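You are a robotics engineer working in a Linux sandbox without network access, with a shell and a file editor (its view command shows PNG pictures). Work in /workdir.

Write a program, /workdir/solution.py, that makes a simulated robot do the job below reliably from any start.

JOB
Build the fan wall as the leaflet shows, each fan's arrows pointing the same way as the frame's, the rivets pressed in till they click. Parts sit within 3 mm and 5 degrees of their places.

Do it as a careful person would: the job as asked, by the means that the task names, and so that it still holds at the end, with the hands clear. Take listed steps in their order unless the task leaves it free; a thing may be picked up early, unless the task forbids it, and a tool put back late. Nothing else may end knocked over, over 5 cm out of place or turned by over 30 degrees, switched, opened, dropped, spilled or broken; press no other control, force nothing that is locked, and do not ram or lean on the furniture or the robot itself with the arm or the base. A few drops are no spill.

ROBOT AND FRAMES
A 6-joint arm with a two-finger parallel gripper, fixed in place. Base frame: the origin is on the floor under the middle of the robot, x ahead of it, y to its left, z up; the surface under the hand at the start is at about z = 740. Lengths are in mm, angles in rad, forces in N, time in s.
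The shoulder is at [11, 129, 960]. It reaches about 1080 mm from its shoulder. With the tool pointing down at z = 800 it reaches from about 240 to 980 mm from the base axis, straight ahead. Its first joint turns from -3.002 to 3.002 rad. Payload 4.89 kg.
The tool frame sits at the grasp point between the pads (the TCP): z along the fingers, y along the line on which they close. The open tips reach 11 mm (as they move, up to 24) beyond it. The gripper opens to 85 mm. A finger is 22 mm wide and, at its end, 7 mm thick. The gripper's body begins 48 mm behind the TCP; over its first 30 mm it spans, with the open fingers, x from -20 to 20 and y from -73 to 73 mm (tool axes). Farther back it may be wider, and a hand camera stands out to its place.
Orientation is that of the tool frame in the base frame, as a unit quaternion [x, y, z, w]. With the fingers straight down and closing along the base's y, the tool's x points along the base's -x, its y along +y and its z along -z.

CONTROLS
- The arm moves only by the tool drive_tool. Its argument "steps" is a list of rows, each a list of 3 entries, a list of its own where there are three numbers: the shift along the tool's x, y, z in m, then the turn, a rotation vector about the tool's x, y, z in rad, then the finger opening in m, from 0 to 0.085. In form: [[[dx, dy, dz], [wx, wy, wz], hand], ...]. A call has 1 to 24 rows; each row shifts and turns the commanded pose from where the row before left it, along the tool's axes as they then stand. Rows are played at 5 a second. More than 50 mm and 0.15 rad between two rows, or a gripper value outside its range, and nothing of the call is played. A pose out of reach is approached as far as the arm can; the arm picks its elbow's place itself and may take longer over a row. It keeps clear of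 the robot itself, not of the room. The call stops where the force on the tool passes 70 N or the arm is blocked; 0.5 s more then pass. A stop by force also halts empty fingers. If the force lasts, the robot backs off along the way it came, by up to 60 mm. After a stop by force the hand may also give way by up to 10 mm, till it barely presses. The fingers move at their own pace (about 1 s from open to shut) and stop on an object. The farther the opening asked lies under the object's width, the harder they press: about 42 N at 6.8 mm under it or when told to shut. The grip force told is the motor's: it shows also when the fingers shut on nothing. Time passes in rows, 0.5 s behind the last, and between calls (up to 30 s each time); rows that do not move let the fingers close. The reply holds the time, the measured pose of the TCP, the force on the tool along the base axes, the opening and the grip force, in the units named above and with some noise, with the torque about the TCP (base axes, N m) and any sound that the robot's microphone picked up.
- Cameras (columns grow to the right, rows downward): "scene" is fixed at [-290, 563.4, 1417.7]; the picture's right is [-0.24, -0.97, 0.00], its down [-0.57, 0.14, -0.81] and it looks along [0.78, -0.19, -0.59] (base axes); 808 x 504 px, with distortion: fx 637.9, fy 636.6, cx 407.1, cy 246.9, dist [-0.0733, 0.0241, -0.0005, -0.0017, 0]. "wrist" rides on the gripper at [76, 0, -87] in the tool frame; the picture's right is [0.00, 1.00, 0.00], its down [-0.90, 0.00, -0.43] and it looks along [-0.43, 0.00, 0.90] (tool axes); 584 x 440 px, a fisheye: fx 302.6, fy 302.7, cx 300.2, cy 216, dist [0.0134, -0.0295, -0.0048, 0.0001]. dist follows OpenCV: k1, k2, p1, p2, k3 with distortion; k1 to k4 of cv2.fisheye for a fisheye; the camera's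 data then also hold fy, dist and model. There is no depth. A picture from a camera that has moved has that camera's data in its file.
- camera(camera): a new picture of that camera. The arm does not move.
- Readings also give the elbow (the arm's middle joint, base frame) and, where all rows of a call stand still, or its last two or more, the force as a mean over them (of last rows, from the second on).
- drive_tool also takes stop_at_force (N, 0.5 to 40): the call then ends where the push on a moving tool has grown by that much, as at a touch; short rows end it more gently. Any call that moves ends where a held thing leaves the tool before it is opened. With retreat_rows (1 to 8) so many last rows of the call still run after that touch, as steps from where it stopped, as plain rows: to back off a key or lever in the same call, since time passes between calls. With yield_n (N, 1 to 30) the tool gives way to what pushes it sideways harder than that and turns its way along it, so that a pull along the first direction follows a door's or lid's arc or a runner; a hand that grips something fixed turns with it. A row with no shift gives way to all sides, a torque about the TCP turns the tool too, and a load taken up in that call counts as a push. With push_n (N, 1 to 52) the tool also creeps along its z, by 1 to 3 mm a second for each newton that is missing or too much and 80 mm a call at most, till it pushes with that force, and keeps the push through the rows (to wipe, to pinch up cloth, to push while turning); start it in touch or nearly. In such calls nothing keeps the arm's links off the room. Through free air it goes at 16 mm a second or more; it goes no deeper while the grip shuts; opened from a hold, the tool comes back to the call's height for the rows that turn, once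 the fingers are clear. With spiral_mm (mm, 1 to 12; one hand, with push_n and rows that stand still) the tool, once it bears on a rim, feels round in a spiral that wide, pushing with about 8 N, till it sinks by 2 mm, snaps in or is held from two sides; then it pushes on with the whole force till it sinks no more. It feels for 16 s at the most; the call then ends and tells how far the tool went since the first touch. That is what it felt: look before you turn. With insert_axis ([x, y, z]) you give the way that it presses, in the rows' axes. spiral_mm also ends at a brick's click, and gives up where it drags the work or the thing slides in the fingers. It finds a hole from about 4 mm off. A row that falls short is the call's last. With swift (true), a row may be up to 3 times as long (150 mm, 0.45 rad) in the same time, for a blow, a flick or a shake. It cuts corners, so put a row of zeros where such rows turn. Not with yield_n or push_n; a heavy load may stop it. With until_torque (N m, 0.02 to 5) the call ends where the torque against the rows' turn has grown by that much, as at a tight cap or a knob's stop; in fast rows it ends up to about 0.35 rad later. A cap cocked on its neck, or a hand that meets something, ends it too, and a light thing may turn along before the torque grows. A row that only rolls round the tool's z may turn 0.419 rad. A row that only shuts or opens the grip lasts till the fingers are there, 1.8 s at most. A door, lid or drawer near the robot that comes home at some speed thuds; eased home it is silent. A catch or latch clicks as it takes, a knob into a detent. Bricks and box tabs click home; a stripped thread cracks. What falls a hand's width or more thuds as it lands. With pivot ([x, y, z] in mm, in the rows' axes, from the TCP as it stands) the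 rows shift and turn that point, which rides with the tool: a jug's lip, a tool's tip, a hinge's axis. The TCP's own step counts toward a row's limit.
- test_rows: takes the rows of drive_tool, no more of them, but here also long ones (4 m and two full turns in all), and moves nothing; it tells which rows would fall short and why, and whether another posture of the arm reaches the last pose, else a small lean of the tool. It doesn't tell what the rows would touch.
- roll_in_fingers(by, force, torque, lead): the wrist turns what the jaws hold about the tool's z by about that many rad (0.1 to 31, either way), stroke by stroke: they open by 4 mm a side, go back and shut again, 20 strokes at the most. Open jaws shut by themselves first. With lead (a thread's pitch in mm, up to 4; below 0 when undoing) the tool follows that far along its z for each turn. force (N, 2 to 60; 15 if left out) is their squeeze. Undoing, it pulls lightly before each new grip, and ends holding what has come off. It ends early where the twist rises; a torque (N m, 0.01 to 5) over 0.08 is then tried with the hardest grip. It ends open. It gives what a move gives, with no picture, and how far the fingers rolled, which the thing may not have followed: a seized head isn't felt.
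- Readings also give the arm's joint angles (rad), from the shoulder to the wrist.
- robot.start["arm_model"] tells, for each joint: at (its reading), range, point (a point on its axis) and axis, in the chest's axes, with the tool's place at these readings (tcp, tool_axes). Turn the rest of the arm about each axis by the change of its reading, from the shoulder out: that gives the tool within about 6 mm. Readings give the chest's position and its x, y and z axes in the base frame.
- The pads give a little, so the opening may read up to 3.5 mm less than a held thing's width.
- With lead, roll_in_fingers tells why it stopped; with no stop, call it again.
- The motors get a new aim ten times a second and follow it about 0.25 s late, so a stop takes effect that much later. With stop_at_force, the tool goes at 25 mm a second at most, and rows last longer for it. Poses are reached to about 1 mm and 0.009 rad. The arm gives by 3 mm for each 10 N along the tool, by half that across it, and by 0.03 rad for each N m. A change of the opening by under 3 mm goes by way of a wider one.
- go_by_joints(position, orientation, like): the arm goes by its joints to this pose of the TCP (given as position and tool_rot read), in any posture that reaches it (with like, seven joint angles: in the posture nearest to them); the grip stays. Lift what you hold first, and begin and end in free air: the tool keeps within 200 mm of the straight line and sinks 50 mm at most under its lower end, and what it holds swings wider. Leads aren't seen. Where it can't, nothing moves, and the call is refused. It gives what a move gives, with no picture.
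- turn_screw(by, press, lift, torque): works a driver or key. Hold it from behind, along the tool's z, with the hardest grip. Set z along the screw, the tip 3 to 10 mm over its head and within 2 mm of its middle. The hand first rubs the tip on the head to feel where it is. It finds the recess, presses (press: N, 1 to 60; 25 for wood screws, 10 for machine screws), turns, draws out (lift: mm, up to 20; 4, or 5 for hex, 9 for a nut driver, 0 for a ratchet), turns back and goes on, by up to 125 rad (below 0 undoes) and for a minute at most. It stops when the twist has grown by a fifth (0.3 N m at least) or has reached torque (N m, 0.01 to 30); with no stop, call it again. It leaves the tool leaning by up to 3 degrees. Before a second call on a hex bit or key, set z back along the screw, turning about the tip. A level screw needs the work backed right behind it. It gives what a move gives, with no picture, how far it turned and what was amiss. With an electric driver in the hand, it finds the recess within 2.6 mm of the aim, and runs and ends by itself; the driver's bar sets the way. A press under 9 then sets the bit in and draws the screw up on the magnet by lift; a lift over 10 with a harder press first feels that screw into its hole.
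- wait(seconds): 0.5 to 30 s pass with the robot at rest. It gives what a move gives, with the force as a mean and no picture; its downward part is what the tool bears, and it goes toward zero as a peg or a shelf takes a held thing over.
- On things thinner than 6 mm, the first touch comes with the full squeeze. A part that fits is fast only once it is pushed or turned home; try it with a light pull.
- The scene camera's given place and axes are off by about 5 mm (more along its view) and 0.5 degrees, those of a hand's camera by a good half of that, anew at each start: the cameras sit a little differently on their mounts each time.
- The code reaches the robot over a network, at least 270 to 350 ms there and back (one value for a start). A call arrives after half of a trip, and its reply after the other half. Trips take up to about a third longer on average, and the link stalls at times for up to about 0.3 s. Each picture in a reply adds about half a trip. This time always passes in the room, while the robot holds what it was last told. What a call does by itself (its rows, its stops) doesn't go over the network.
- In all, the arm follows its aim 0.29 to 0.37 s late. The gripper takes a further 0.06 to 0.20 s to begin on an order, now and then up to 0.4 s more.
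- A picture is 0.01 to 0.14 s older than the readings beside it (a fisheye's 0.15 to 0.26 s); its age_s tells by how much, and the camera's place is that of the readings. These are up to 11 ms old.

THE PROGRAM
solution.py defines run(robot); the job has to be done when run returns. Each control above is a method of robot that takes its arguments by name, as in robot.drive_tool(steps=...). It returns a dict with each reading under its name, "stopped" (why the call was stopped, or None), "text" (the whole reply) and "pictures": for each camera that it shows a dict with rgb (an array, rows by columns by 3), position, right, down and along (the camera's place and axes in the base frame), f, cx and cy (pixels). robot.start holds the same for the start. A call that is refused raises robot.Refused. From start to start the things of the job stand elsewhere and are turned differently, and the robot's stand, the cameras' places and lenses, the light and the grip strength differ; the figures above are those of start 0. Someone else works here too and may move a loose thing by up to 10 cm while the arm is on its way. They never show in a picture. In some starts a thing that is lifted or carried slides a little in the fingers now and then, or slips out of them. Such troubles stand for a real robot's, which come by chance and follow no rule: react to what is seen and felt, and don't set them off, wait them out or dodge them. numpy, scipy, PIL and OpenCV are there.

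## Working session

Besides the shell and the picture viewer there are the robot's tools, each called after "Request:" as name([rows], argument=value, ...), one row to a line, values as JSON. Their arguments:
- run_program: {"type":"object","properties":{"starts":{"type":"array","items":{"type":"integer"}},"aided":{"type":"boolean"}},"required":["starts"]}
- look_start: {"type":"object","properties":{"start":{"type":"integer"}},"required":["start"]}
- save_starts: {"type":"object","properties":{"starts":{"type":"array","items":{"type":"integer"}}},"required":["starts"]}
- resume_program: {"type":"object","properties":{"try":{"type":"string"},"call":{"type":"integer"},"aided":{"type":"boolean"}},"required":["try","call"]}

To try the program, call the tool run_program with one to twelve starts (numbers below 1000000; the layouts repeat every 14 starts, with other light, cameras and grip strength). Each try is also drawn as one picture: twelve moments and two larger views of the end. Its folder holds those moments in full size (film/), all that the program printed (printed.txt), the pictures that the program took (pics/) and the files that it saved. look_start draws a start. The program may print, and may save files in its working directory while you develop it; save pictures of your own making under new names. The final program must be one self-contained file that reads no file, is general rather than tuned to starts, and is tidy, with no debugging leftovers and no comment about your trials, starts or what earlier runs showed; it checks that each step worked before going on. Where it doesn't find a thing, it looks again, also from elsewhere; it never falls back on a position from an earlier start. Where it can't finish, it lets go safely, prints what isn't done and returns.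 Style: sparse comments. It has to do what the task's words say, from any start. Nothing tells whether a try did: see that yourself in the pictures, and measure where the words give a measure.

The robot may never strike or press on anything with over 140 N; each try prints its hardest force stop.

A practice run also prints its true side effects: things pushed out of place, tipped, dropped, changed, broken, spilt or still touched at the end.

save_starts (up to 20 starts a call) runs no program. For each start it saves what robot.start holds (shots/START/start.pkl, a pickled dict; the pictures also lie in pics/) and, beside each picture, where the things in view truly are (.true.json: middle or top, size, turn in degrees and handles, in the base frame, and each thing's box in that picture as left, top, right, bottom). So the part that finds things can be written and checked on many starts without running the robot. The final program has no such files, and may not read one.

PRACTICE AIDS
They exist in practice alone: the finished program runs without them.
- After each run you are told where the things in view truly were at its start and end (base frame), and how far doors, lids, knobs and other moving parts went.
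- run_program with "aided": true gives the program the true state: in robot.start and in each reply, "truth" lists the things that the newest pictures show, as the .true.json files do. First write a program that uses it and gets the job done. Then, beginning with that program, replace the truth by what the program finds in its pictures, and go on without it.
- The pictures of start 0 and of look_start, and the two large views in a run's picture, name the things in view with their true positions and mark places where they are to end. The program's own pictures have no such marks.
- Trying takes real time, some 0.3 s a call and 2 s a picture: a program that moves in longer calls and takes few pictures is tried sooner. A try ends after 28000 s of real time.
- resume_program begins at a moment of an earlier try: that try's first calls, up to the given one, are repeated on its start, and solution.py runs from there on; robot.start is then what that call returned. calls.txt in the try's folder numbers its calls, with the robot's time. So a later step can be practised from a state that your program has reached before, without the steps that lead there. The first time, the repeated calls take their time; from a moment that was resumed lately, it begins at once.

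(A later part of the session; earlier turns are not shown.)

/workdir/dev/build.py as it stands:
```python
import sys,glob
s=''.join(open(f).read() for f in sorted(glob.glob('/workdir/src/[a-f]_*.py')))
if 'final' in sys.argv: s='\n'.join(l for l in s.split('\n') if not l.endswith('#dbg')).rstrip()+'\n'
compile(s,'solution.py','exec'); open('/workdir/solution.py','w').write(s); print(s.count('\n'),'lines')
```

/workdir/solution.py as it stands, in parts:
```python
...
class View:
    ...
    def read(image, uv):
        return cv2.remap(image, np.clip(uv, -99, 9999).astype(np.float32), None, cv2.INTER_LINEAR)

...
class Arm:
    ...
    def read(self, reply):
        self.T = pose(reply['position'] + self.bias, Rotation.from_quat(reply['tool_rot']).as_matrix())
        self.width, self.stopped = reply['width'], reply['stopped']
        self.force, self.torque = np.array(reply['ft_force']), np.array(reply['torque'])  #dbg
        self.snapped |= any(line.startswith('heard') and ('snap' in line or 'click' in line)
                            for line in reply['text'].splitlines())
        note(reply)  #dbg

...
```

```bash
cd /workdir && cat runs/022_start2054/printed.txt; grep -v "^    \|travel\|look " runs/022_start2054/log.txt | awk '/== guard 3/{f=1} /== the top rail/{f=0} f' | cut -c1-190 | head -70
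```

```text
guard 1 stopped in row 13: the held thing left t
solution.py:599: RuntimeWarning: overflow encountered in multiply
  near_mat = cv2.distanceTransform((~mat).astype(np.uint8), cv2.DIST_L2, 3) * rest.cell < max(span, 110)
guard 3 no guard can be taken
== guard 3
  confirm frame(0) q0.95 [543.5, 481.8, 786.9] truth[0.7, 0.3, 0.1] tilt 0 moved 0.3 
  confirm top rail(0) q0.85 [458.6, 342.1, 758.0] truth[0.6, 1.0, -0.0] tilt 0 moved 0.5 
  confirm rack(0) q0.80 [748.7, 222.0, 749.5] moved 0.5 
  confirm holder(0) q0.92 [695.3, 129.5, 753.0] moved 0.3 
  confirm rivet(90) q0.89 [802.4, 147.1, 748.5] truth[0.8, -0.0, -0.5] tilt 90 moved 0.6 
  confirm rivet(90) q0.82 [896.0, 61.8, 748.5] truth[0.2, 1.3, -0.5] tilt 90 moved 0.5 
  confirm rivet(90) q0.70 [623.6, 148.0, 748.5] truth[0.7, 0.1, -0.5] tilt 90 moved 0.5 
  confirm rivet(90) q0.76 [795.6, 416.8, 748.5] truth[1.6, 1.3, -0.5] tilt 90 moved 0.7 
  confirm frame(0) q0.96 [543.7, 482.2, 786.8] truth[0.6, -0.1, 0.1] tilt 0 moved 0.4 
  confirm top rail(0) q0.80 [458.6, 342.7, 758.0] truth[0.6, 0.4, -0.1] tilt 0 moved 0.6 
  askew guard(askew 91) q0.30 [623.3, 415.7, 808.7] truth[-10.1, 11.4, -17.8] tilt 17
  confirm frame(0) q0.97 [544.0, 482.2, 786.8] truth[0.3, -0.2, 0.1] tilt 0 moved 0.3 
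  confirm top rail(0) q0.87 [459.0, 342.6, 758.1] truth[0.3, 0.5, -0.1] tilt 0 moved 0.3 
  confirm rack(0) q0.78 [748.7, 222.5, 749.5] truth[0.6, -0.5, -0.6] tilt 0 moved 0.6 
  confirm holder(0) q0.73 [695.3, 129.7, 753.0] truth[1.0, 0.3, 0.0] tilt 0 moved 0.3 
  confirm rivet(90) q0.73 [623.9, 147.9, 748.5] truth[0.4, 0.1, -0.5] tilt 90 moved 0.3 
  askew guard(askew 99) q0.79 [594.6, 461.3, 781.5] truth[18.7, -34.3, 9.5] tilt 17
  confirm frame(0) q0.93 [543.9, 482.3, 786.9] truth[0.4, -0.2, 0.0] tilt 0 moved 0.1 
  askew guard(askew 86) q0.63 [631.3, 375.9, 792.3] truth[-27.0, 28.2, -0.4] tilt 0
  confirm frame(0) q0.84 [544.0, 482.0, 786.9] truth[0.3, 0.1, -0.0] tilt 0 moved 0.3 
  confirm rack(0) q0.82 [748.9, 223.0, 749.6] truth[0.4, -1.0, -0.7] tilt 0 moved 0.6 
  confirm rivet(90) q0.84 [796.6, 417.9, 748.5] truth[0.6, 0.1, -0.6] tilt 90 moved 0.7 
  askew guard(askew 73) q0.24 [708.7, 169.3, 786.6] truth[-104.5, 234.8, 5.3] tilt 0
  confirm frame(0) q0.86 [543.4, 482.1, 786.9] truth[0.9, -0.1, 0.1] tilt 0 moved 0.6 
  askew guard(askew 132) q0.38 [546.5, 446.9, 863.5] truth[9.8, 43.1, -71.6] tilt 0
  confirm frame(0) q0.99 [543.7, 482.2, 786.9] truth[0.6, -0.1, 0.1] tilt 0 moved 0.3 
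  confirm rack(0) q0.87 [749.1, 222.2, 749.6] truth[0.2, -0.2, -0.6] tilt 0 moved 0.8 
  confirm holder(0) q0.90 [695.6, 129.8, 752.9] truth[0.7, 0.3, 0.1] tilt 0 moved 0.3 
  confirm rivet(90) q0.82 [802.7, 148.2, 748.5] truth[0.6, -1.1, -0.5] tilt 90 moved 1.5 
  confirm rivet(90) q0.87 [624.1, 148.3, 748.5] truth[0.2, -0.2, -0.5] tilt 90 moved 0.3 
  askew guard(askew 178) q0.37 [798.8, -97.6, 788.0] truth[-194.5, 501.7, 3.9] tilt 0
  confirm frame(0) q0.96 [543.7, 482.4, 786.9] truth[0.6, -0.3, 0.1] tilt 0 moved 0.2 
  askew guard(askew 49) q0.28 [510.3, 627.0, 793.9] truth[46.0, -136.9, -1.9] tilt 0
  confirm frame(0) q0.89 [546.2, 479.9, 786.9] truth[-2.0, 2.2, 0.1] tilt 0 moved 3.5 
  confirm rivet(90) q0.92 [802.8, 147.2, 748.5] truth[0.5, -0.2, -0.6] tilt 90 moved 0.7 
  confirm rivet(90) q0.93 [895.9, 62.8, 748.5] truth[0.4, 0.2, -0.6] tilt 90 moved 0.6 
  askew guard(askew 22) q0.56 [820.4, -58.2, 786.0] truth[-216.1, 462.3, 6.0] tilt 0
  confirm frame(0) q0.93 [542.6, 481.7, 786.9] truth[1.7, 0.4, 0.1] tilt 0 moved 4.1 
  askew guard(askew 10) q0.26 [427.9, 575.5, 859.0] truth[128.4, -85.4, -67.1] tilt 0
  confirm frame(0) q1.00 [541.9, 482.5, 786.9] truth[2.4, -0.5, 0.1] tilt 0 moved 1.1 
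  askew guard(askew 116) q0.25 [298.6, 573.6, 760.5] truth[257.7, -83.6, 31.4] tilt 0
!! no guard can be taken
== guard 3
  confirm frame(0) q0.93 [543.6, 481.8, 786.8] truth[0.7, 0.2, 0.2] tilt 0 moved 1.9 
  confirm top rail(0) q0.82 [458.8, 342.4, 758.0] truth[0.5, 0.7, -0.0] tilt 0 moved 0.3 
  confirm rack(0) q0.81 [748.6, 222.2, 749.6] moved 0.6 
  confirm holder(0) q0.91 [695.2, 129.7, 752.9] moved 0.4 
  confirm rivet(90) q0.86 [802.2, 147.0, 748.5] truth[1.1, 0.1, -0.5] tilt 90 moved 0.6 
  confirm rivet(90) q0.81 [895.7, 61.6, 748.5] truth[0.6, 1.5, -0.5] tilt 90 moved 0.7 
  confirm rivet(90) q0.72 [623.4, 148.5, 748.5] truth[0.9, -0.4, -0.5] tilt 90 moved 0.7 
  confirm rivet(90) q0.74 [795.9, 417.5, 748.5] truth[1.4, 0.6, -0.5] tilt 90 moved 0.5 
  confirm frame(0) q0.96 [543.6, 482.2, 786.8] truth[0.6, -0.1, 0.2] tilt 0 moved 0.4 
  confirm top rail(0) q0.79 [458.7, 342.7, 758.0] truth[0.6, 0.4, -0.1] tilt 0 moved 0.3 
  askew guard(askew 154) q0.28 [573.8, 331.2, 834.4] truth[30.5, 72.8, -42.4] tilt 0
  confirm frame(0) q0.97 [543.9, 482.2, 786.8] truth[0.4, -0.2, 0.1] tilt 0 moved 0.2 
  confirm top rail(0) q0.86 [458.8, 342.6, 758.1] truth[0.4, 0.4, -0.1] tilt 0 moved 0.2 
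  confirm rack(0) q0.78 [748.6, 222.6, 749.6] truth[0.7, -0.5, -0.6] tilt 0 moved 0.4 
  confirm holder(0) q0.70 [695.1, 129.8, 752.9] truth[1.2, 0.3, 0.1] tilt 0 moved 0.1 
  confirm rivet(90) q0.72 [623.7, 148.2, 748.5] truth[0.6, -0.1, -0.5] tilt 90 moved 0.4 
  askew guard(askew 16) q0.75 [613.1, 427.6, 789.5] truth[0.1, -0.6, 1.4] tilt 17
  stock guard(askew 16) q0.75 [613.1, 427.6, 789.5] truth[0.1, -0.6, 1.4] tilt 17
  plan guard(askew 16) q0.75 [613.1, 427.6, 789.5] truth[0.1, -0.6, 1.4] tilt 17 w 26 cost 8.0 z [-0.3, -0.2, -0.9] None
  confirm guard(askew 16) q0.73 [613.1, 427.0, 789.5] truth[0.1, 0.1, 1.5] tilt 17 moved 0.7 
  confirm guard(askew 16) q0.73 [613.1, 426.9, 789.5] truth[0.2, 0.1, 1.5] tilt 17 moved 0.0 
  confirm guard(askew 17) q0.68 [613.2, 427.1, 789.4] truth[0.0, 0.0, 1.5] tilt 17 moved 0.2 
  confirm guard(askew 17) q0.70 [613.3, 427.0, 789.4] truth[0.0, 0.0, 1.5] tilt 17 moved 0.1 
  grasp 26.0 26
== guard 3
  carry 34 heights [117, 116, 98, 77, 66, 57, 46, 38, 33, 34, 34, 34, 34, 59, 84, 83, 82, 80, 79, 88, 112, 112, 112, 112, 112, 111, 111, 111, 111, 112, 112, 113, 114, 117] to [414.5, 521.9, 
```

Request:
run_program(starts=[102,124,108,111,112,113,114,115], aided=true)

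```text
start 102: the program ran to its end; ended at 1068 s after 586 calls; force stops 0; side effects: none; picture: runs/026_start102/film.png
truly, at the start (base frame, mm): fan frame middle [501.0, 522.0, 787.0], turned -28.0 degrees; bay fan middle [383.0, 750.0, 780.0], turned 132.0 degrees; finger guard middle [869.0, 278.0, 794.0], turned -21.0 degrees; bay fan middle [227.0, 622.0, 780.0], turned 156.0 degrees; finger guard middle [886.0, 320.0, 794.0], turned -21.0 degrees; bay fan middle [302.0, 706.0, 780.0], turned 68.0 degrees; finger guard middle [902.0, 362.0, 794.0], turned -21.0 degrees; top rail middle [410.0, 391.0, 758.0], turned -39.0 degrees; push rivet middle [922.0, 164.0, 748.0], turned 151.0 degrees; push rivet middle [767.0, 23.0, 748.0], turned 50.0 degrees; push rivet middle [653.0, 277.0, 748.0], turned 157.0 degrees; push rivet middle [621.0, 113.0, 748.0], turned 126.0 degrees
truly, at the end (base frame, mm): fan frame middle [501.0, 522.0, 787.0], turned -28.0 degrees; bay fan middle [506.0, 533.0, 784.0], turned -28.0 degrees; finger guard middle [408.0, 554.0, 792.0], turned -28.0 degrees; bay fan middle [593.0, 487.0, 784.0], turned -28.0 degrees; finger guard middle [494.0, 509.0, 792.0], turned -27.0 degrees; bay fan middle [420.0, 578.0, 784.0], turned -27.0 degrees; finger guard middle [581.0, 464.0, 792.0], turned -28.0 degrees; top rail middle [506.0, 533.0, 843.0], turned -27.0 degrees; push rivet middle [637.0, 465.0, 831.0], turned -163.0 degrees; push rivet middle [463.0, 555.0, 831.0], turned 136.0 degrees; push rivet middle [376.0, 601.0, 831.0], turned 156.0 degrees; push rivet middle [550.0, 510.0, 831.0], turned 151.0 degrees; leaflet middle [745.0, 673.0, 873.0], turned -40.0 degrees; guard rack middle [886.0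, 320.0, 749.0], turned -21.0 degrees; rivet holder middle [697.0, 131.0, 753.0], turned -45.0 degrees
fan 1 stopped in row 9: the held thing left th
rivet 4 the rivet is not where it was

start 124: the program ran to its end; ended at 1178 s after 604 calls; force stops 0; side effects: none; picture: runs/026_start124/film.png
truly, at the start (base frame, mm): fan frame middle [508.0, 585.0, 787.0], turned -41.0 degrees; bay fan middle [272.0, 531.0, 780.0], turned 121.0 degrees; finger guard middle [782.0, 278.0, 794.0], turned -40.0 degrees; bay fan middle [403.0, 891.0, 780.0], turned 73.0 degrees; finger guard middle [811.0, 312.0, 794.0], turned -40.0 degrees; bay fan middle [175.0, 768.0, 780.0], turned -17.0 degrees; finger guard middle [840.0, 347.0, 794.0], turned -40.0 degrees; top rail middle [468.0, 362.0, 758.0], turned -50.0 degrees; push rivet middle [390.0, 547.0, 748.0], turned -107.0 degrees; push rivet middle [759.0, 222.0, 748.0], turned 161.0 degrees; push rivet middle [967.0, 397.0, 748.0], turned 171.0 degrees; push rivet middle [563.0, 390.0, 748.0], turned 50.0 degrees
truly, at the end (base frame, mm): fan frame middle [508.0, 585.0, 787.0], turned -41.0 degrees; bay fan middle [516.0, 594.0, 784.0], turned -41.0 degrees; finger guard middle [498.0, 574.0, 792.0], turned -41.0 degrees; bay fan middle [589.0, 530.0, 784.0], turned -41.0 degrees; finger guard middle [424.0, 639.0, 792.0], turned -41.0 degrees; bay fan middle [442.0, 659.0, 784.0], turned -41.0 degrees; finger guard middle [572.0, 510.0, 792.0], turned -41.0 degrees; top rail middle [517.0, 594.0, 843.0], turned -41.0 degrees; push rivet middle [553.0, 562.0, 831.0], turned 109.0 degrees; push rivet middle [405.0, 691.0, 831.0], turned 134.0 degrees; push rivet middle [627.0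, 497.0, 831.0], turned -176.0 degrees; push rivet middle [479.0, 626.0, 831.0], turned 123.0 degrees; leaflet middle [737.0, 767.0, 873.0], turned -39.0 degrees; guard rack middle [811.0, 312.0, 749.0], turned -40.0 degrees; rivet holder middle [697.0, 202.0, 753.0], turned -45.0 degrees
fan 2 stopped in row 11: the held thing left t
the top rail the top rail is not where it was
rivet 4 the rivet is not where it was

start 108: the program ran to its end; ended at 1059 s after 618 calls; force stops 0; side effects: none; picture: runs/026_start108/film.png
truly, at the start (base frame, mm): fan frame middle [545.0, 483.0, 787.0], turned 119.0 degrees; bay fan middle [276.0, 794.0, 780.0], turned 50.0 degrees; finger guard middle [714.0, 196.0, 794.0], turned -52.0 degrees; bay fan middle [292.0, 490.0, 780.0], turned 34.0 degrees; finger guard middle [750.0, 224.0, 794.0], turned -52.0 degrees; bay fan middle [243.0, 656.0, 780.0], turned -75.0 degrees; finger guard middle [786.0, 251.0, 794.0], turned -52.0 degrees; top rail middle [460.0, 344.0, 758.0], turned -37.0 degrees; push rivet middle [625.0, 149.0, 748.0], turned 49.0 degrees; push rivet middle [798.0, 419.0, 748.0], turned 49.0 degrees; push rivet middle [804.0, 148.0, 748.0], turned -66.0 degrees; push rivet middle [897.0, 64.0, 748.0], turned 89.0 degrees; rivet holder middle [697.0, 131.0, 753.0], turned -45.0 degrees; guard rack middle [750.0, 224.0, 749.0], turned -52.0 degrees
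truly, at the end (base frame, mm): fan frame middle [545.0, 483.0, 787.0], turned 119.0 degrees; bay fan middle [583.0, 391.0, 784.0], turned 119.0 degrees; finger guard middle [605.0, 405.0, 792.0], turned -61.0 degrees; bay fan middle [534.0, 477.0, 784.0], turned 119.0 degrees; finger guard middle [557.0, 490.0, 792.0], turned -61.0 degrees; bay fan middle [487.0, 562.0, 784.0], turned 120.0 degrees; finger guard middle [509.0, 575.0, 792.0], turned -61.0 degrees; top rail middle [535.0, 477.0, 843.0], turned -61.0 degrees; push rivet middle [462.0, 605.0, 831.0], turned 105.0 degrees; push rivet middle [511.0, 520.0, 831.0], turned 94.0 degrees; push rivet middle [607.0, 349.0, 831.0], turned 126.0 degrees; push rivet middle [559.0, 434.0, 831.0], turned 149.0 degrees; leaflet middle [839.0, 590.0, 873.0], turned -51.0 degrees
guard 3 stopped in row 7: the held thing left th

start 111: the program ran to its end; ended at 855 s after 460 calls; force stops 0; side effects: none; picture: runs/026_start111/film.png
truly, at the start (base frame, mm): fan frame middle [499.0, 526.0, 787.0], turned 149.0 degrees; bay fan middle [208.0, 832.0, 780.0], turned 96.0 degrees; finger guard middle [719.0, 312.0, 794.0], turned -22.0 degrees; bay fan middle [129.0, 631.0, 780.0], turned 139.0 degrees; finger guard middle [737.0, 353.0, 794.0], turned -22.0 degrees; bay fan middle [229.0, 679.0, 780.0], turned -161.0 degrees; finger guard middle [754.0, 395.0, 794.0], turned -22.0 degrees; top rail middle [341.0, 462.0, 758.0], turned -38.0 degrees; push rivet middle [311.0, 388.0, 748.0], turned -131.0 degrees; push rivet middle [581.0, 166.0, 748.0], turned -76.0 degrees; push rivet middle [517.0, 324.0, 748.0], turned 81.0 degrees; push rivet middle [475.0, 272.0, 748.0],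 turned 156.0 degrees; rivet holder middle [626.0, 202.0, 753.0], turned -45.0 degrees
truly, at the end (base frame, mm): fan frame middle [499.0, 526.0, 787.0], turned 149.0 degrees; bay fan middle [410.0, 566.0, 784.0], turned 149.0 degrees; finger guard middle [423.0, 589.0, 792.0], turned -31.0 degrees; bay fan middle [577.0, 464.0, 784.0], turned 149.0 degrees; finger guard middle [507.0, 538.0, 792.0], turned -31.0 degrees; bay fan middle [494.0, 516.0, 784.0], turned 149.0 degrees; finger guard middle [591.0, 487.0, 792.0], turned -31.0 degrees; top rail middle [493.0, 515.0, 843.0], turned -31.0 degrees; push rivet middle [535.0, 490.0, 831.0], turned 160.0 degrees; push rivet middle [367.0, 592.0, 831.0], turned 154.0 degrees; push rivet middle [451.0, 541.0, 831.0], turned 130.0 degrees; push rivet middle [618.0, 439.0, 831.0], turned 149.0 degrees; leaflet middle [732.0, 690.0, 873.0], turned -50.0 degrees

start 112: the program ran to its end; ended at 1025 s after 552 calls; force stops 0; side effects: none; picture: runs/026_start112/film.png
truly, at the start (base frame, mm): fan frame middle [498.0, 481.0, 787.0], turned -42.0 degrees; bay fan middle [258.0, 613.0, 780.0], turned -109.0 degrees; finger guard middle [750.0, 186.0, 794.0], turned -21.0 degrees; bay fan middle [470.0, 725.0, 780.0], turned 57.0 degrees; finger guard middle [766.0, 228.0, 794.0], turned -21.0 degrees; bay fan middle [531.0, 622.0, 780.0], turned -30.0 degrees; finger guard middle [782.0, 270.0, 794.0], turned -21.0 degrees; top rail middle [389.0, 399.0, 758.0], turned -50.0 degrees; push rivet middle [549.0, 247.0, 748.0], turned -109.0 degrees; push rivet middle [569.0, 174.0, 748.0], turned -168.0 degrees; push rivet middle [717.0, 411.0, 748.0], turned 71.0 degrees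; push rivet middle [893.0, 369.0, 748.0], turned 105.0 degrees
truly, at the end (base frame, mm): fan frame middle [499.0, 482.0, 787.0], turned -42.0 degrees; bay fan middle [507.0, 491.0, 784.0], turned -42.0 degrees; finger guard middle [563.0, 405.0, 792.0], turned -42.0 degrees; bay fan middle [580.0, 425.0, 784.0], turned -42.0 degrees; finger guard middle [416.0, 536.0, 792.0], turned -42.0 degrees; bay fan middle [434.0, 556.0, 784.0], turned -42.0 degrees; finger guard middle [490.0, 471.0, 792.0], turned -42.0 degrees; top rail middle [506.0, 491.0, 843.0], turned -42.0 degrees; push rivet middle [397.0, 589.0, 831.0], turned 134.0 degrees; push rivet middle [543.0, 458.0, 831.0], turned -130.0 degrees; push rivet middle [470.0, 523.0, 831.0], turned 121.0 degrees; push rivet middle [616.0, 393.0, 831.0], turned 154.0 degrees; guard rack middle [766.0, 228.0, 749.0], turned -21.0 degrees; rivet holder middle [661.0, 166.0, 753.0], turned -45.0 degrees; leaflet middle [769.0, 640.0, 873.0], turned -41.0 degrees
rivet 3 the rivet is not where it was

start 113: the program ran to its end; ended at 1142 s after 608 calls; force stops 0; side effects: none; picture: runs/026_start113/film.png
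truly, at the start (base frame, mm): fan frame middle [461.0, 620.0, 787.0], turned 134.0 degrees; bay fan middle [526.0, 755.0, 780.0], turned 28.0 degrees; finger guard middle [694.0, 499.0, 794.0], turned -58.0 degrees; bay fan middle [263.0, 872.0, 780.0], turned -1.0 degrees; finger guard middle [732.0, 523.0, 794.0], turned -58.0 degrees; bay fan middle [394.0, 961.0, 780.0], turned -166.0 degrees; finger guard middle [770.0, 547.0, 794.0], turned -58.0 degrees; top rail middle [415.0, 509.0, 758.0], turned -40.0 degrees; push rivet middle [922.0, 544.0, 748.0], turned 173.0 degrees; push rivet middle [582.0, 645.0, 748.0], turned -64.0 degrees; push rivet middle [621.0, 452.0, 748.0], turned 39.0 degrees; push rivet middle [710.0, 389.0, 748.0], turned -27.0 degrees
truly, at the end (base frame, mm): fan frame middle [461.0, 620.0, 787.0], turned 134.0 degrees; bay fan middle [521.0, 541.0, 784.0], turned 134.0 degrees; finger guard middle [470.0, 630.0, 792.0], turned -46.0 degrees; bay fan middle [452.0, 611.0, 784.0], turned 134.0 degrees; finger guard middle [539.0, 560.0, 792.0], turned -46.0 degrees; bay fan middle [383.0, 681.0, 784.0], turned 135.0 degrees; finger guard middle [403.0, 700.0, 792.0], turned -46.0 degrees; top rail middle [452.0, 611.0, 843.0], turned -46.0 degrees; push rivet middle [349.0, 716.0, 831.0], turned 179.0 degrees; push rivet middle [418.0, 646.0, 831.0], turned 131.0 degrees; push rivet middle [555.0, 506.0, 831.0], turned 130.0 degrees; push rivet middle [486.0, 576.0, 831.0], turned 152.0 degrees; leaflet middle [717.0, 818.0, 873.0], turned -47.0 degrees
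rivet 4 the rivet is not where it was

start 114: the program ran to its end; ended at 1059 s after 569 calls; force stops 0; side effects: none; picture: runs/026_start114/film.png
truly, at the start (base frame, mm): fan frame middle [579.0, 481.0, 787.0], turned -43.0 degrees; bay fan middle [234.0, 778.0, 780.0], turned 106.0 degrees; finger guard middle [702.0, 235.0, 794.0], turned -53.0 degrees; bay fan middle [358.0, 623.0, 780.0], turned -102.0 degrees; finger guard middle [738.0, 262.0, 794.0], turned -53.0 degrees; bay fan middle [407.0, 717.0, 780.0], turned 146.0 degrees; finger guard middle [774.0, 289.0, 794.0], turned -53.0 degrees; top rail middle [407.0, 389.0, 758.0], turned -41.0 degrees; push rivet middle [628.0, 110.0, 748.0], turned -100.0 degrees; push rivet middle [852.0, 317.0, 748.0], turned -81.0 degrees; push rivet middle [572.0, 316.0, 748.0], turned -109.0 degrees; push rivet middle [791.0, 151.0, 748.0], turned 92.0 degrees
truly, at the end (base frame, mm): fan frame middle [579.0, 482.0, 787.0], turned -43.0 degrees; bay fan middle [587.0, 491.0, 784.0], turned -43.0 degrees; finger guard middle [640.0, 404.0, 792.0], turned -43.0 degrees; bay fan middle [516.0, 558.0, 784.0], turned -43.0 degrees; finger guard middle [568.0, 471.0, 792.0], turned -43.0 degrees; bay fan middle [659.0, 423.0, 784.0], turned -43.0 degrees; finger guard middle [498.0, 538.0, 792.0], turned -43.0 degrees; top rail middle [587.0, 491.0, 843.0], turned -43.0 degrees; push rivet middle [623.0, 457.0, 831.0], turned 154.0 degrees; push rivet middle [552.0, 524.0, 831.0], turned 73.0 degrees; push rivet middle [480.0, 591.0, 831.0], turned 141.0 degrees; push rivet middle [694.0, 389.0, 831.0], turned 124.0 degrees; guard rack middle [738.0, 262.0, 749.0], turned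 -53.0 degrees; leaflet middle [712.0, 662.0, 873.0], turned -47.0 degrees; rivet holder middle [661.0, 166.0, 753.0], turned -45.0 degrees
fan 1 stopped in row 12: the held thing left t
rivet 2 the rivet has slipped out
rivet 2 stopped in row 1: the held thing left th

start 115: the program ran to its end; ended at 1003 s after 562 calls; force stops 0; side effects: none; picture: runs/026_start115/film.png
truly, at the start (base frame, mm): fan frame middle [554.0, 512.0, 787.0], turned -45.0 degrees; bay fan middle [493.0, 855.0, 780.0], turned -15.0 degrees; finger guard middle [761.0, 291.0, 794.0], turned -32.0 degrees; bay fan middle [269.0, 595.0, 780.0], turned 39.0 degrees; finger guard middle [785.0, 330.0, 794.0], turned -32.0 degrees; bay fan middle [369.0, 737.0, 780.0], turned 136.0 degrees; finger guard middle [809.0, 368.0, 794.0], turned -32.0 degrees; top rail middle [430.0, 417.0, 758.0], turned 138.0 degrees; push rivet middle [956.0, 425.0, 748.0], turned 157.0 degrees; push rivet middle [829.0, 467.0, 748.0], turned -116.0 degrees; push rivet middle [804.0, 175.0, 748.0], turned -51.0 degrees; push rivet middle [572.0, 273.0, 748.0], turned 178.0 degrees
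truly, at the end (base frame, mm): fan frame middle [554.0, 512.0, 787.0], turned -45.0 degrees; bay fan middle [632.0, 452.0, 784.0], turned -45.0 degrees; finger guard middle [613.0, 433.0, 792.0], turned -45.0 degrees; bay fan middle [494.0, 590.0, 784.0], turned -45.0 degrees; finger guard middle [544.0, 502.0, 792.0], turned -45.0 degrees; bay fan middle [563.0, 521.0, 784.0], turned -45.0 degrees; finger guard middle [475.0, 571.0, 792.0], turned -45.0 degrees; top rail middle [563.0, 521.0, 843.0], turned 135.0 degrees; push rivet middle [667.0, 417.0, 831.0], turned 122.0 degrees; push rivet middle [528.0, 555.0, 831.0], turned 117.0 degrees; push rivet middle [597.0, 486.0, 831.0], turned 153.0 degrees; push rivet middle [459.0, 624.0, 831.0], turned 133.0 degrees; guard rack middle [785.0, 330.0, 749.0], turned -32.0 degrees; rivet holder middle [697.0, 202.0, 753.0], turned -45.0 degrees; leaflet middle [810.0, 704.0, 873.0], turned -42.0 degrees
```

```bash
cd /workdir && cat src/a_geometry.py src/b_shapes.py
```

```text
"""Builds the fan wall: three fans, three guards, the top rail and four rivets, in that order.

Lengths are in mm, angles in rad; a pose is a 4 x 4 matrix in the base frame.
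"""
from collections import namedtuple
from contextlib import suppress
from copy import copy
from itertools import islice, permutations, product

import cv2
import numpy as np
from numpy import cos, pi, radians as deg, sin
from numpy.linalg import inv, norm
from scipy.ndimage import gaussian_filter
from scipy.spatial.transform import Rotation

X, Y, Z = np.eye(3)
TABLE = 740.0


# ---------------------------------------------------------------- geometry

def rot(vector):
    return cv2.Rodrigues(np.asarray(vector, float))[0]


def rotvec(R):
    return Rotation.from_matrix(R).as_rotvec()


def pose(p=(0, 0, 0), R=np.eye(3)):
    T = np.eye(4)
    T[:3, :3], T[:3, 3] = R, p
    return T


def level(p, yaw):
    return pose(p, rot(Z * yaw))


def down(yaw, lean=0.0):
    """The tool pointing down with its camera on the side away from yaw; a positive lean raises the camera."""
    return rot(Z * yaw) @ np.diag([-1.0, 1, -1]) @ rot(Y * lean)


def apply(T, points):
    return np.asarray(points, float) @ T[:3, :3].T + T[:3, 3]


def shifted(T, by):
    return pose(T[:3, 3] + by, T[:3, :3])


def turned(T, vector, about):
    R = rot(vector)
    return pose(about + R @ (T[:3, 3] - about), R @ T[:3, :3])


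def apart(A, B):
    return norm(A[:3, 3] - B[:3, 3]), norm(rotvec(A[:3, :3].T @ B[:3, :3]))


def unit(v):
    return v / (norm(v, axis=-1, keepdims=True) + 1e-9)


def bearing(v):
    return np.arctan2(v[1], v[0])


def toward(yaw):
    return np.array([cos(yaw), sin(yaw), 0])


def wrap(angle):
    return (angle + pi) % (2 * pi) - pi


def ramp(v, low, high):
    return np.clip((v - low) / (high - low), 0, 1)


def box(x, y, z, T=np.eye(4)):
    """A box as its pose and half sizes; a single number for a range means that far to both sides."""
    low, high = np.array([(-r, r) if np.isscalar(r) else r for r in (x, y, z)], float).T
    return T @ pose((low + high) / 2), (high - low) / 2


def corners_of(T, half):
    return apply(T, half * list(product((-1, 1), repeat=3)))


def first_hit(origin, rays, boxes):
    """The multiple of each ray at which it first enters a box."""
    first = np.full(len(rays), np.inf)
    for T, half in boxes:
        start, along = (origin - T[:3, 3]) @ T[:3, :3], rays @ T[:3, :3] + 1e-9
        a, b = (-half - start) / along, (half - start) / along
        enter, leave = np.minimum(a, b).max(1), np.maximum(a, b).min(1)
        first = np.where((enter < leave) & (leave > 0), np.minimum(first, enter), first)
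    return first


def pack(boxes):
    return np.reshape([T for T, _ in boxes], (-1, 4, 4)), np.reshape([half for _, half in boxes], (-1, 3))


def clearance(balls, packed):
    """The least gap between balls (x, y, z, radius) and boxes."""
    T, half = packed
    local = (balls[None, :, :3] - T[:, None, :3, 3]) @ T[:, :3, :3]
    return (norm(np.maximum(abs(local) - half[:, None], 0), axis=2) - balls[:, 3]).min(initial=999)


def squared(hold, planned):
    """A part's pose in the tool, after the closing pads have centred it and turned it flat."""
    face = hold[:3, :3] @ planned[1, :3]
    hold = turned(hold, np.cross(face, Y), hold[:3, 3])
    return shifted(hold, Y * (planned - hold)[1, 3])


def placed(T, balls):
    return np.c_[apply(T, balls[:, :3]), balls[:, 3]]


def lowest(T, balls):
    return (placed(T, balls) @ (0, 0, 1, -1)).min()


# ---------------------------------------------------------------- the things

# Weights of red, green and blue that are greater inside an outline than outside it.
PALE, DARK, HOLE = (1, 0, 0), (0, -1, 0), (0, 0, -1)
BLUE, ORANGE, GOLD = (-.7, 0, .7), (.4, -.3, -.5), (.5, .8, -.5)
# A round edge shows only as part of an outline.
ROUND, SHARP, PAINTED = range(3)


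def edge(a, b, face, other, colour, kind, step):
    """Rows of: point, direction, the normals of the two faces that meet there, colour, kind."""
    n = max(1, int(round(norm(b - a) / step)))
    t = np.arange(1, n + 1)[:, None] / (n + 1)
    return np.c_[a + t * (b - a), np.tile(np.r_[unit(b - a), face, other, colour, kind], (n, 1))]


def sides(corners):
    corners = np.array(corners, float)
    return zip(corners, np.roll(corners, -1, 0))


def drawn(corners, z, colour, step=3):
    """The outline of a mark on a top face; corners run anticlockwise."""
    return np.vstack([edge(np.r_[a, z], np.r_[b, z], Z, np.cross(unit(np.r_[b - a, 0]), Z), colour, PAINTED, step)
                      for a, b in sides(corners)])


def prism(corners, low, high, colour, step=5):
    rows, lines = [], list(sides(corners))
    normals = [np.cross(unit(np.r_[b - a, 0]), Z) for a, b in lines]
    for i, (a, b) in enumerate(lines):
        rows += [edge(np.r_[a, high], np.r_[b, high], Z, normals[i], colour, SHARP, step),
                 edge(np.r_[a, low], np.r_[b, low], -Z, normals[i], colour, SHARP, step)]
        if np.cross(normals[i - 1], normals[i])[2] > 0:
            rows.append(edge(np.r_[a, low], np.r_[a, high], normals[i - 1], normals[i], colour, SHARP,
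                             min(step, (high - low) / 3)))
    return np.vstack(rows)


def bevelled(half, bevel, colour):
    rows = []
    for along, first, second in permutations((X, Y, Z)):
        for a, b in product(both(first), both(second)):
            middle, reach = half * (a + b) - bevel * b, (half - bevel) * along
            rows.append(edge(middle - reach, middle + reach, a, unit(a + b), colour, ROUND, 4))
    return np.vstack(rows)


def carried(T, rows):
    vectors = (rows[:, 3:12].reshape(-1, 3) @ T[:3, :3].T).reshape(-1, 9)
    return np.c_[apply(T, rows[:, :3]), vectors, rows[:, 12:]]


def rect(x, y, at=(0, 0)):
    (x0, x1), (y0, y1) = [(-r, r) if np.isscalar(r) else r for r in (x, y)]
    return np.array([(x0, y0), (x1, y0), (x1, y1), (x0, y1)], float) + at


def circle(r, at=(0, 0), n=12):
    a = np.arange(n) * 2 * pi / n
    return r * np.c_[cos(a), sin(a)] + at


def arrow(x, tail, neck, tip, shaft, head):
    return np.array([(-shaft, tail), (shaft, tail), (shaft, neck), (head, neck), (0, tip), (-head, neck),
                     (-shaft, neck)]) + (x, 0)


def spots(xs, ys):
    return np.array([(x, y) for x in xs for y in ys], float)


def both(*values):
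    return [s * v for v in values for s in (-1, 1)]


def ring(x, y, step):
    return np.vstack([np.linspace(a, b, max(2, int(norm(b - a) / step)), endpoint=False)
                      for a, b in sides(rect(x, y))])


def finger_tip(width):
    """How far the fingers reach beyond the TCP."""
    return np.sqrt(57.14 ** 2 - (width / 2 - 4.925) ** 2) - 33.0


def hand_boxes(width):
    w, tip = width / 2, finger_tip(width)
    half = [(11.5, (w - .3, w + 13.5), (tip - 42, tip + .5)), (17, (w, w + 33), (-62, tip - 37)),
            (20, (min(w, 18) - 1, 78), (-95, tip - 52))]
    return [box(x, sorted(s * np.array(y)), z) for x, y, z in half for s in (-1, 1)] + [box(28, 42, (-95, -46))]


def hand_balls(width):
    w, tip = width / 2, finger_tip(width)
    half = [(x, w + 3.5, tip - z, 3.5) for x in (-7.5, 0, 7.5) for z in (3.5, 11, 21, 33)]
    half += [(x, w + 6.5, tip - z, 6.5) for x in both(1.5) for z in (13.5, 22, 31)]
    half += [(x, y, z, r) for x in both(7) for y, z, r in (
        (w + 9, tip - 45, 10), (w + 26, tip - 50, 11), (w / 2 + 9, -55, 14), (w / 2 + 40, -60, 15), (60, -80, 17))]
    body = [(0, 0, -z, 46) for z in (92, 130, 165)] + [(0, 0, -z, 53) for z in (205, 245, 280)]
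    body += [(83, 0, -101, 33), (55, 0, -125, 16), (-45, 0, -130, 26)]
    return np.vstack([half, np.array(half) * (1, -1, 1, 1), body])


Slot = namedtuple('Slot', 'name shape T entry tip release')


class Grip:
    """The tool's pose on a part; only an exact grip serves to fit the part."""

    def __init__(self, T, width, opening, cost=0.0, exact=False):
        self.T, self.width, self.opening, self.cost, self.exact = T, width, opening, cost, exact


class Shape:
    """Twins are turns that change nothing; alikes are turns that change little but matter."""

    def __init__(self, name, look, boxes, edges, symmetry=1, alikes=()):
        self.name, self.look, self.boxes, self.rows, self.grips = name, look, boxes, edges, []
        self.twins = [level((0, 0, 0), 2 * pi * i / symmetry) for i in range(symmetry)]
        self.alikes = alikes
        self.balls = np.vstack([self.fill(T, half) for T, half in boxes])
        self.corners = np.vstack([corners_of(*b) for b in boxes])

    @staticmethod
    def fill(T, half):
        r = min(half.min(), 12)
        axes = [np.linspace(r - h, h - r, int(np.ceil((h - r) / max(r, 6))) + 1) for h in half]
        points = np.stack(np.meshgrid(*axes), -1).reshape(-1, 3)
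        return np.c_[apply(T, points), np.full(len(points), r)]

    def edges(self, eye):
        return self.rows

    def take(self, tips, width, opening, cost, exact):
        """Adds a grip, with the hand either way round."""
        for twin in self.twins if len(self.twins) == 2 else self.twins[:1]:
            for roll in (0, pi):
                T = twin @ tips @ level(-finger_tip(width) * Z, roll)
                if not any(np.allclose(T, grip.T) for grip in self.grips):
                    self.grips.append(Grip(T, width, opening, cost, exact))


class Rivet(Shape):
    """Round things have outlines that depend on where they are seen from."""

    def edges(self, eye):
        front = unit(eye * (1, 1, 0))
        rows = []
        for side in both(np.cross(Z, front)):
            rows += [edge(8.5 * side - 4.5 * Z, 8.5 * side + 5.5 * Z, front, side, ORANGE, PAINTED, 2),
                     edge(2.6 * side - 21 * Z, 2.6 * side - 6 * Z, front, side, ORANGE, PAINTED, 2)]
        for r, z, n, face in ((8.3, 6.25, 24, Z), (8.3, -4.75, 24, -Z), (.6, -24.75, 8, -Z)):
            rows += [edge(np.r_[a, z], np.r_[b, z], face, unit(np.r_[a + b, 0]), ORANGE, ROUND, 9)
                     for a, b in sides(circle(r, n=n))]
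        return np.vstack(rows)


BAYS, HOLES, ROW = (-98, 0, 98), (-147, -49, 49, 147), 12
POSTS = ((-170, -138.5), (-57.5, -40.5), (40.5, 57.5), (138.5, 170))
UPRIGHT, FLIP = pose(R=rot(X * pi / 2)), pose(R=rot(X * pi))
BOARD = pose((0, -96, 1), rot(X * deg(63)))

QUARTERS = [pose(R=rot(Y * pi / 2 * i)) for i in (1, 2, 3)]

FRAME = Shape('frame', 'pale', [box(180, 55, (0, 4))] + [box(x, (-21.5, 35.5), (4, 85)) for x in POSTS], np.vstack(
    [drawn(rect(180, 55), 4, PALE, 12)] + [drawn(rect(x, (-21.5, 35.5)), 85, PALE, 5) for x in POSTS]
    + [drawn(rect(3.65, 3.65, (x, ROW)), 85, DARK) for x in HOLES]
    + [drawn(arrow(x, -51, -38.2, -25.3, 3.6, 11.1), 4, DARK, 4) for x in BAYS]))
FAN = Shape('fan', 'dark', [box(40, 19, 40)], np.vstack(
    [prism(rect(40, 19), -40, 40, DARK, 7)] + [drawn(arrow(x, -14, 0, 15.5, 4.3, 12), 40, PALE) for x in both(20.3)]
    + [carried(FLIP, drawn(rect(2.2, 8.3, (x, 0)), 40, GOLD)) for x in (-8, 0, 8)]),
    alikes=QUARTERS + [FLIP @ T for T in [np.eye(4)] + QUARTERS])
GUARD = Shape('guard', 'pale', [box(40, 2.5, 40), box(13, 2.5, (40, 57))], carried(UPRIGHT, prism(
    [(-40, -40), (40, -40), (40, 40), (13, 40), (13, 57), (-13, 57), (-13, 40), (-40, 40)], -2.5, 2.5, PALE, 7)),
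    2, QUARTERS)
GUARD.rows[GUARD.rows[:, 2] * abs(GUARD.rows[:, 4]) > 56, 12:15] = DARK  # the tab's top lies in the fingers' shadow
RAIL = Shape('top rail', 'blue', [box(170, 15, (0, 10)), box(26, 6, (27, 35)), box(26, 5, (10, 27))], np.vstack(
    [prism(rect(170, 15), 0, 10, BLUE, 8), carried(pose(31 * Z), bevelled(np.array([27, 7, 5]), 2.6, HOLE))]
    + [edge(np.array([x, -5, 10]), np.array([x, 5, 10]), Z, X * np.sign(x), HOLE, PAINTED, 2) for x in both(27)]
    + [drawn(circle(3.1, (x, 0), 8), 10, HOLE) for x in both(49, 147, 161.5)]), 2,
    [turned(np.eye(4), X * pi / 4 * i, 5 * Z) for i in range(1, 8)])
RIVET = Rivet('rivet', 'orange', [box(6, 6, (-4.75, 6.25)), box(1.8, 1.8, (-24.75, -4.75))], None, 24)
RACK = Shape('rack', 'dark', [box(46, 63, (0, 6))] + [box(42, (y - 8, y + 8), (6, 19)) for y in (-45, 0, 45)],
             prism(rect(46, 63), 0, 6, DARK), 2)
HOLDER = Shape('holder', 'dark', [box(88, 20, (0, 26))], prism(rect(88, 20), 0, 26, DARK), 2)
LEAFLET = Shape('leaflet', 'pale', [box(210, 96.5, (0, 3)), box(150, (-20, 90), (0, 130))]
                + [box(210, y, 2, BOARD) for y in ((0, 70), (70, 150), (150, 297))],
                np.vstack([drawn(rect(210, 96.5), 2, PALE, 12),
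                           carried(BOARD, prism(rect(210, (0, 297)), -1, 1, PALE, 12))]))


class Rest:
    """Ways for a shape to rest on the table that look alike from above, by their marks (look, height, spots)."""

    def __init__(self, shape, ways, period, marks, cell=3.0, turn=deg(5), least=0.62):
        self.shape, self.ways, self.period, self.marks = shape, ways, period, marks
        self.T, self.cell, self.turn, self.least = ways[0], cell, turn, least

    def take(self, tips, yaw, leans, width, opening, cost=0.0, exact=True):
        """Adds grips with the fingertips at this point, closing across yaw; leans (degrees) point toward yaw."""
        for lean in deg(leans):
            point = np.r_[tips[:2], max(tips[2], 1.8 + 11 * abs(sin(lean)))]
            self.shape.take(inv(self.T) @ pose(point, down(yaw + pi, lean)), width, opening, cost, exact)


def tumbled(height, *turns, spins=2):
    return [level(height * Z, 2 * pi * i / spins) @ pose(R=rot(turn)) for turn in turns for i in range(spins)]


FAN_ARROWS = np.vstack([spots(both(20.3), (-10, -5, 1, 6)), spots(both(14.5, 26), [3])])
FRAME_STANDS = Rest(FRAME, tumbled(0, 0 * Z), 2 * pi, [
    ('pale', 85, spots(both(49, 146, 163), (-14, -2, 28))),
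    ('clear', 4, ring(189, 64, 45)),
    ('pale', 4, spots(both(25, 70, 125, 174), both(49))),
    ('ever pale', 4, spots(both(25, 70, 125), both(30)))], 4, deg(2), 0.55)
FAN_STANDS = Rest(FAN, tumbled(40, 0 * Z), pi, [
    ('dark', 80, np.vstack([spots((-36, 0, 36), (-14, 0, 14)), spots(both(11, 30), (-12, -6, 14))])),
    ('pale', 80, FAN_ARROWS),
    ('clear', 80, ring(46, 25, 20))], 2.5, least=0.55)
GUARD_STANDS = Rest(GUARD, [pose(46 * Z)], pi, [
    ('pale', 86, spots(both(18, 27, 37), [0])),
    ('pale', 103, spots((-10, 0, 10), [0])),
    ('ever dim', 86, np.vstack([spots(both(20, 35), both(7)), spots(both(44), (0, 0))])),
    ('ever dim', 103, spots((-8, 8), both(7)))], 1.5, deg(3))
RAIL_LIES = Rest(RAIL, [pose()], pi, [
    ('blue', 10, spots(both(65, 100, 130, 165), both(9))),
    ('clear', 10, np.vstack([spots(both(60, 110, 160), both(22)), spots(both(177), (-8, 0, 8))])),
    ('dark', 36, spots((-20, 0, 20), [0]))], 3, deg(2))
RIVET_LIES = Rest(RIVET, [pose(8.5 * Z, rot(-Y * pi / 2))], 2 * pi, [
    ('ever orange', 8.5, spots((-3, 3), (-5, 0, 5))),
    ('ever orange', 8.5, spots((11, 15, 19), [0])),
    ('ever grey', 8.5, np.vstack([spots((14, 20), both(7)), spots([-13], (-5, 0, 5)), spots([0], both(14))])),
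    ('clear', 8.5, circle(24, (9, 0), 10))], 1.5, deg(8), 0.55)
RACK_STANDS = Rest(RACK, [pose()], pi, [
    ('ever dark', 6, spots((-40, -15, 15, 40), both(22, 58))),
    ('ever dark', 6, spots(both(42), both(15, 30))),
    ('clear', 6, ring(53, 70, 25))], 3, deg(3))
HOLDER_STANDS = Rest(HOLDER, [pose()], pi, [
    ('dark', 26, spots(both(10, 45, 82), both(14))),
    ('clear', 26, ring(95, 27, 22))], 3, deg(3))
LEAFLET_STANDS = Rest(LEAFLET, tumbled(0, 0 * Z), 2 * pi, [
    ('pale', 10, spots(np.linspace(-200, 200, 11), [-91])),
    ('clear', 0, spots(np.linspace(-200, 200, 11), [-108])),
    ('pale', 80, spots(both(203, 203), [-55])),
    ('ever pale', 2, spots(both(202), (-70, -20, 30, 85))),
    ('clear', 2, spots(both(222), (-90, -60, -20, 30)))], 5, deg(2), 0.55)
FAN_FLAT = Rest(FAN, tumbled(19, X * pi / 2, -X * pi / 2, spins=4), pi / 2, [
    ('dark', 38, np.vstack([ring(37, 37, 18), circle(26, n=8)])),
    ('clear', 38, ring(47, 47, 20))], 2.5, least=0.55)
FAN_ON_SIDE = Rest(FAN, tumbled(40, Y * pi / 2, -Y * pi / 2, Y * pi), pi, [
    ('dark', 80, spots((-36, -20, 0, 20, 36), (-14, 0, 14))),
    ('clear', 80, ring(46, 25, 20))], 2.5, least=0.55)
GUARD_FLAT = Rest(GUARD, tumbled(2.5, -X * pi / 2, spins=4), pi / 2, [
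    ('ever pale', 5, ring(37.5, 37.5, 12)),
    ('clear', 5, np.vstack([spots(both(46), both(22, 36)), spots(both(22, 36), both(46))]))], 2, deg(4), 0.55)
RAIL_ON_SIDE = Rest(RAIL, [level((0, 0, 15), a) @ pose(5 * Y, rot(X * pi / 2)) for a in (0, pi)], pi, [
    ('blue', 30, spots(both(10, 65, 100, 130, 165), [0])),
    ('clear', 30, np.vstack([spots(both(60, 110, 160), both(12)), spots(both(177), [0])]))], 3, deg(1.5))
RAIL_LEANS = Rest(RAIL, [level((0, 0, 0), a) @ pose((0, 0, 17.3), rot(X * deg(107.1))) for a in (0, pi)], pi, [
    ('blue', 30, spots(both(10, 65, 100, 130, 165), [0])),
    ('clear', 30, np.vstack([spots(both(60, 110, 160), both(15)), spots(both(177), [0])]))], 3, deg(1.5))
RIVET_ON_HEAD = Rest(RIVET, [shifted(FLIP, 6.25 * Z)], 0.1, [
    ('ever orange', 12.5, circle(6, n=8)),
    ('ever orange', 26, spots([0], [0])),
    ('clear', 6, circle(15, n=10))], 1.5, 0.1)

for lean in (0, 12, 24, 36, 45):
    FAN_STANDS.take((0, 0, 46 + 12 * ramp(lean, 24, 45)), 0, both(lean), 38, 58, (lean / 15) ** 1.5)
for close, width, opening in ((Y, 38, 58), (X, 80, 85), (Z, 80, 85)):
    for angle in deg(np.arange(0, 360, 15)):
        ahead = rot(close * angle) @ np.roll(close, 1)
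        short = max(-3, abs(ahead) @ (40, 19, 40) - 42)
        FAN.take(pose(-short * ahead, np.c_[np.cross(close, ahead), close, ahead]), width, opening, width / 25, False)
for lean in (0, 10, 20, 30):
    GUARD_STANDS.take((0, 0, 88.5 + 11 * sin(deg(lean))), 0, both(lean), 5, 24, lean / 10)
for lean in (35, 45, 52):
    GUARD_FLAT.take((0, 49 - 11 * cos(deg(lean)), 0), -pi / 2, [lean], 26, 42, 8)
GUARD_FLAT.take((0, 52, 0), -pi / 2, both(0, 18), 26, 42, 5, False)
for place, yaw in (((0, 0, 0), pi / 2), ((27, 0, 0), 0), ((-27, 0, 0), 0)):
    GUARD_FLAT.take(place, yaw, both(0, 18, 36, 52), 80, 85, 3 + abs(place[0]) / 10, False)
RAIL_LIES.take((0, 0, 15), 0, both(0, 12, 24), 14, 38)
for angle in deg(np.arange(-105, 106, 15)):
    ahead = rot(X * angle) @ -Z
    RAIL.take(pose(31 * Z + 5 * ahead, np.c_[np.cross(X, ahead), X, ahead]), 54, 74, 3, False)
for lean in (30, 35, 40, 45):
    RIVET_LIES.take((12.2 - 11 * cos(deg(lean)), 0, 0), 0, [lean], 17, 32, abs(lean - 35) / 5)
for end, skew, back in product((0, pi), deg([0, *both(15, 30)]), (0, 6)):
    RIVET_LIES.take(6 * Z - back * toward(end + skew), end + skew, (0, 20, 35, 45, 52), 17 + 7 * abs(skew), 30,
                    2 + 5 * abs(skew) + back / 6, False)
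for side, skew, lean in product(both(pi / 2), deg([0, -18, 18]), (0, 15, 30, 45, 55)):
    RIVET_LIES.take((-0.75, 0, 8.5) - 3.6 * down(side + skew + pi, deg(lean))[:, 2], side + skew, [lean],
                    11 + 8 * abs(skew), 24, 2.5 + 12 * abs(skew), False)
for yaw, ahead in product(deg(np.arange(0, 360, 30)), (4, -4)):
    RIVET_ON_HEAD.take(ahead * toward(yaw), yaw, (35, 45) if ahead > 0 else (0, 22, 45), 17, 30, 4, False)

STOPOVERS = {FAN: [FAN_STANDS.T, *FAN_ON_SIDE.ways[:4:2], *FAN_FLAT.ways[::4]], GUARD: [GUARD_FLAT.T],
             RAIL: [RAIL_LIES.T, RAIL_ON_SIDE.T], RIVET: [RIVET_LIES.T, RIVET_ON_HEAD.T]}
RESTS = [FRAME_STANDS, LEAFLET_STANDS, RAIL_LIES, FAN_STANDS, RACK_STANDS, GUARD_STANDS, HOLDER_STANDS, RIVET_LIES,
         FAN_FLAT, FAN_ON_SIDE, GUARD_FLAT, RAIL_ON_SIDE, RAIL_LEANS, RIVET_ON_HEAD]
STOCK = {RAIL: 1, FAN: 3, RACK: 1, GUARD: 3, HOLDER: 1, RIVET: 4}
# Where to feel for an opening: along the pads, where the hold is less certain, and across them.
PECKS = [(x, 0) for x in (0, *both(1.4, 2.8, 4.2, 5.6))] + [(x, y) for x in (0, *both(2)) for y in both(1.5)]
ENTRY_FORCE = {FAN: 5, GUARD: 4, RAIL: 6, RIVET: 4}
PRESSED = TABLE + 100.7
SLOTS = ([Slot(f'fan {i + 1}', FAN, pose((x, ROW, 44)), 81, -40 * Z, 16) for i, x in enumerate(BAYS)]
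         + [Slot(f'guard {i + 1}', GUARD, pose((x, -14.5, 44)), 81, -40 * Z, 13) for i, x in enumerate(BAYS)]
         + [Slot('the top rail', RAIL, pose((0, ROW, 85)), 9, 0 * Z, 14)]
         + [Slot(f'rivet {i + 1}', RIVET, pose((x, ROW, 108.7)), 11, -24.75 * Z, 9) for i, x in enumerate(HOLES)])


def laying(shape, way, grip):
    """The pose over the table in which this grip lets a part go so that it rests in this way, if there is one."""
    poses = [way @ twin for twin in shape.twins if (way @ twin @ grip.T)[2, 2] < -0.55]
    if not poses:
        return None
    T = min(poses, key=lambda T: abs((T @ grip.T)[2, 1]))
    drop = max(0, 1.5 - lowest(T @ grip.T, hand_balls(grip.width)))
    return shifted(T, drop * Z) if drop < 4 else None


class Thing:
    """A thing is askew if it doesn't simply rest on the table."""

    def __init__(self, shape, T, askew=False):
        self.shape, self.T, self.askew = shape, T, askew
        self.slot, self.share, self.support = None, 0.0, 0

    def boxes(self, grow=0.0):
        own = self.shape.boxes + ([box(8.5, 8.5, 6.25)] if self.shape is RIVET and grow >= 0 else [])
        return [(self.T @ T, half + grow) for T, half in own]

    def moved(self, T):
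        return Thing(self.shape, T, self.askew)


def boxes_of(things, grow=0.0):
    return [b for thing in things for b in thing.boxes(grow)]
```

```bash
cd /workdir && python dev/build.py final && cp solution.py dev/final_1.py && grep -n "dbg\|log(\|open(\|truth\|print(" solution.py; awk 'length>120' solution.py | wc -l; grep -n "#" solution.py; python -c "import ast;ast.parse(open('solution.py').read())"; python -m pyflakes solution.py 2>&1 | head
```

```text
1824 lines
1821:        print('Gave up:', error)
1824:        print('Not done:', ', '.join(slot.name for slot in left))
0
21:# ---------------------------------------------------------------- geometry
130:# ---------------------------------------------------------------- the things
132:# Weights of red, green and blue that are greater inside an outline than outside it.
135:# A round edge shows only as part of an outline.
306:GUARD.rows[GUARD.rows[:, 2] * abs(GUARD.rows[:, 4]) > 56, 12:15] = DARK  # the tab's top lies in the fingers' shadow
431:# Where to feel for an opening: along the pads, where the hold is less certain, and across them.
470:# ---------------------------------------------------------------- seeing
844:# ---------------------------------------------------------------- moving
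880:        if rise + 0.2 * first > 2:  # the upper arm would lean back into the robot's body
980:# ---------------------------------------------------------------- the bench
1316:# ---------------------------------------------------------------- the job
1318:# A seat is a part's pose in the frame; short is how far above it the fingers have to let go.
python3.13: No module named pyflakes
```

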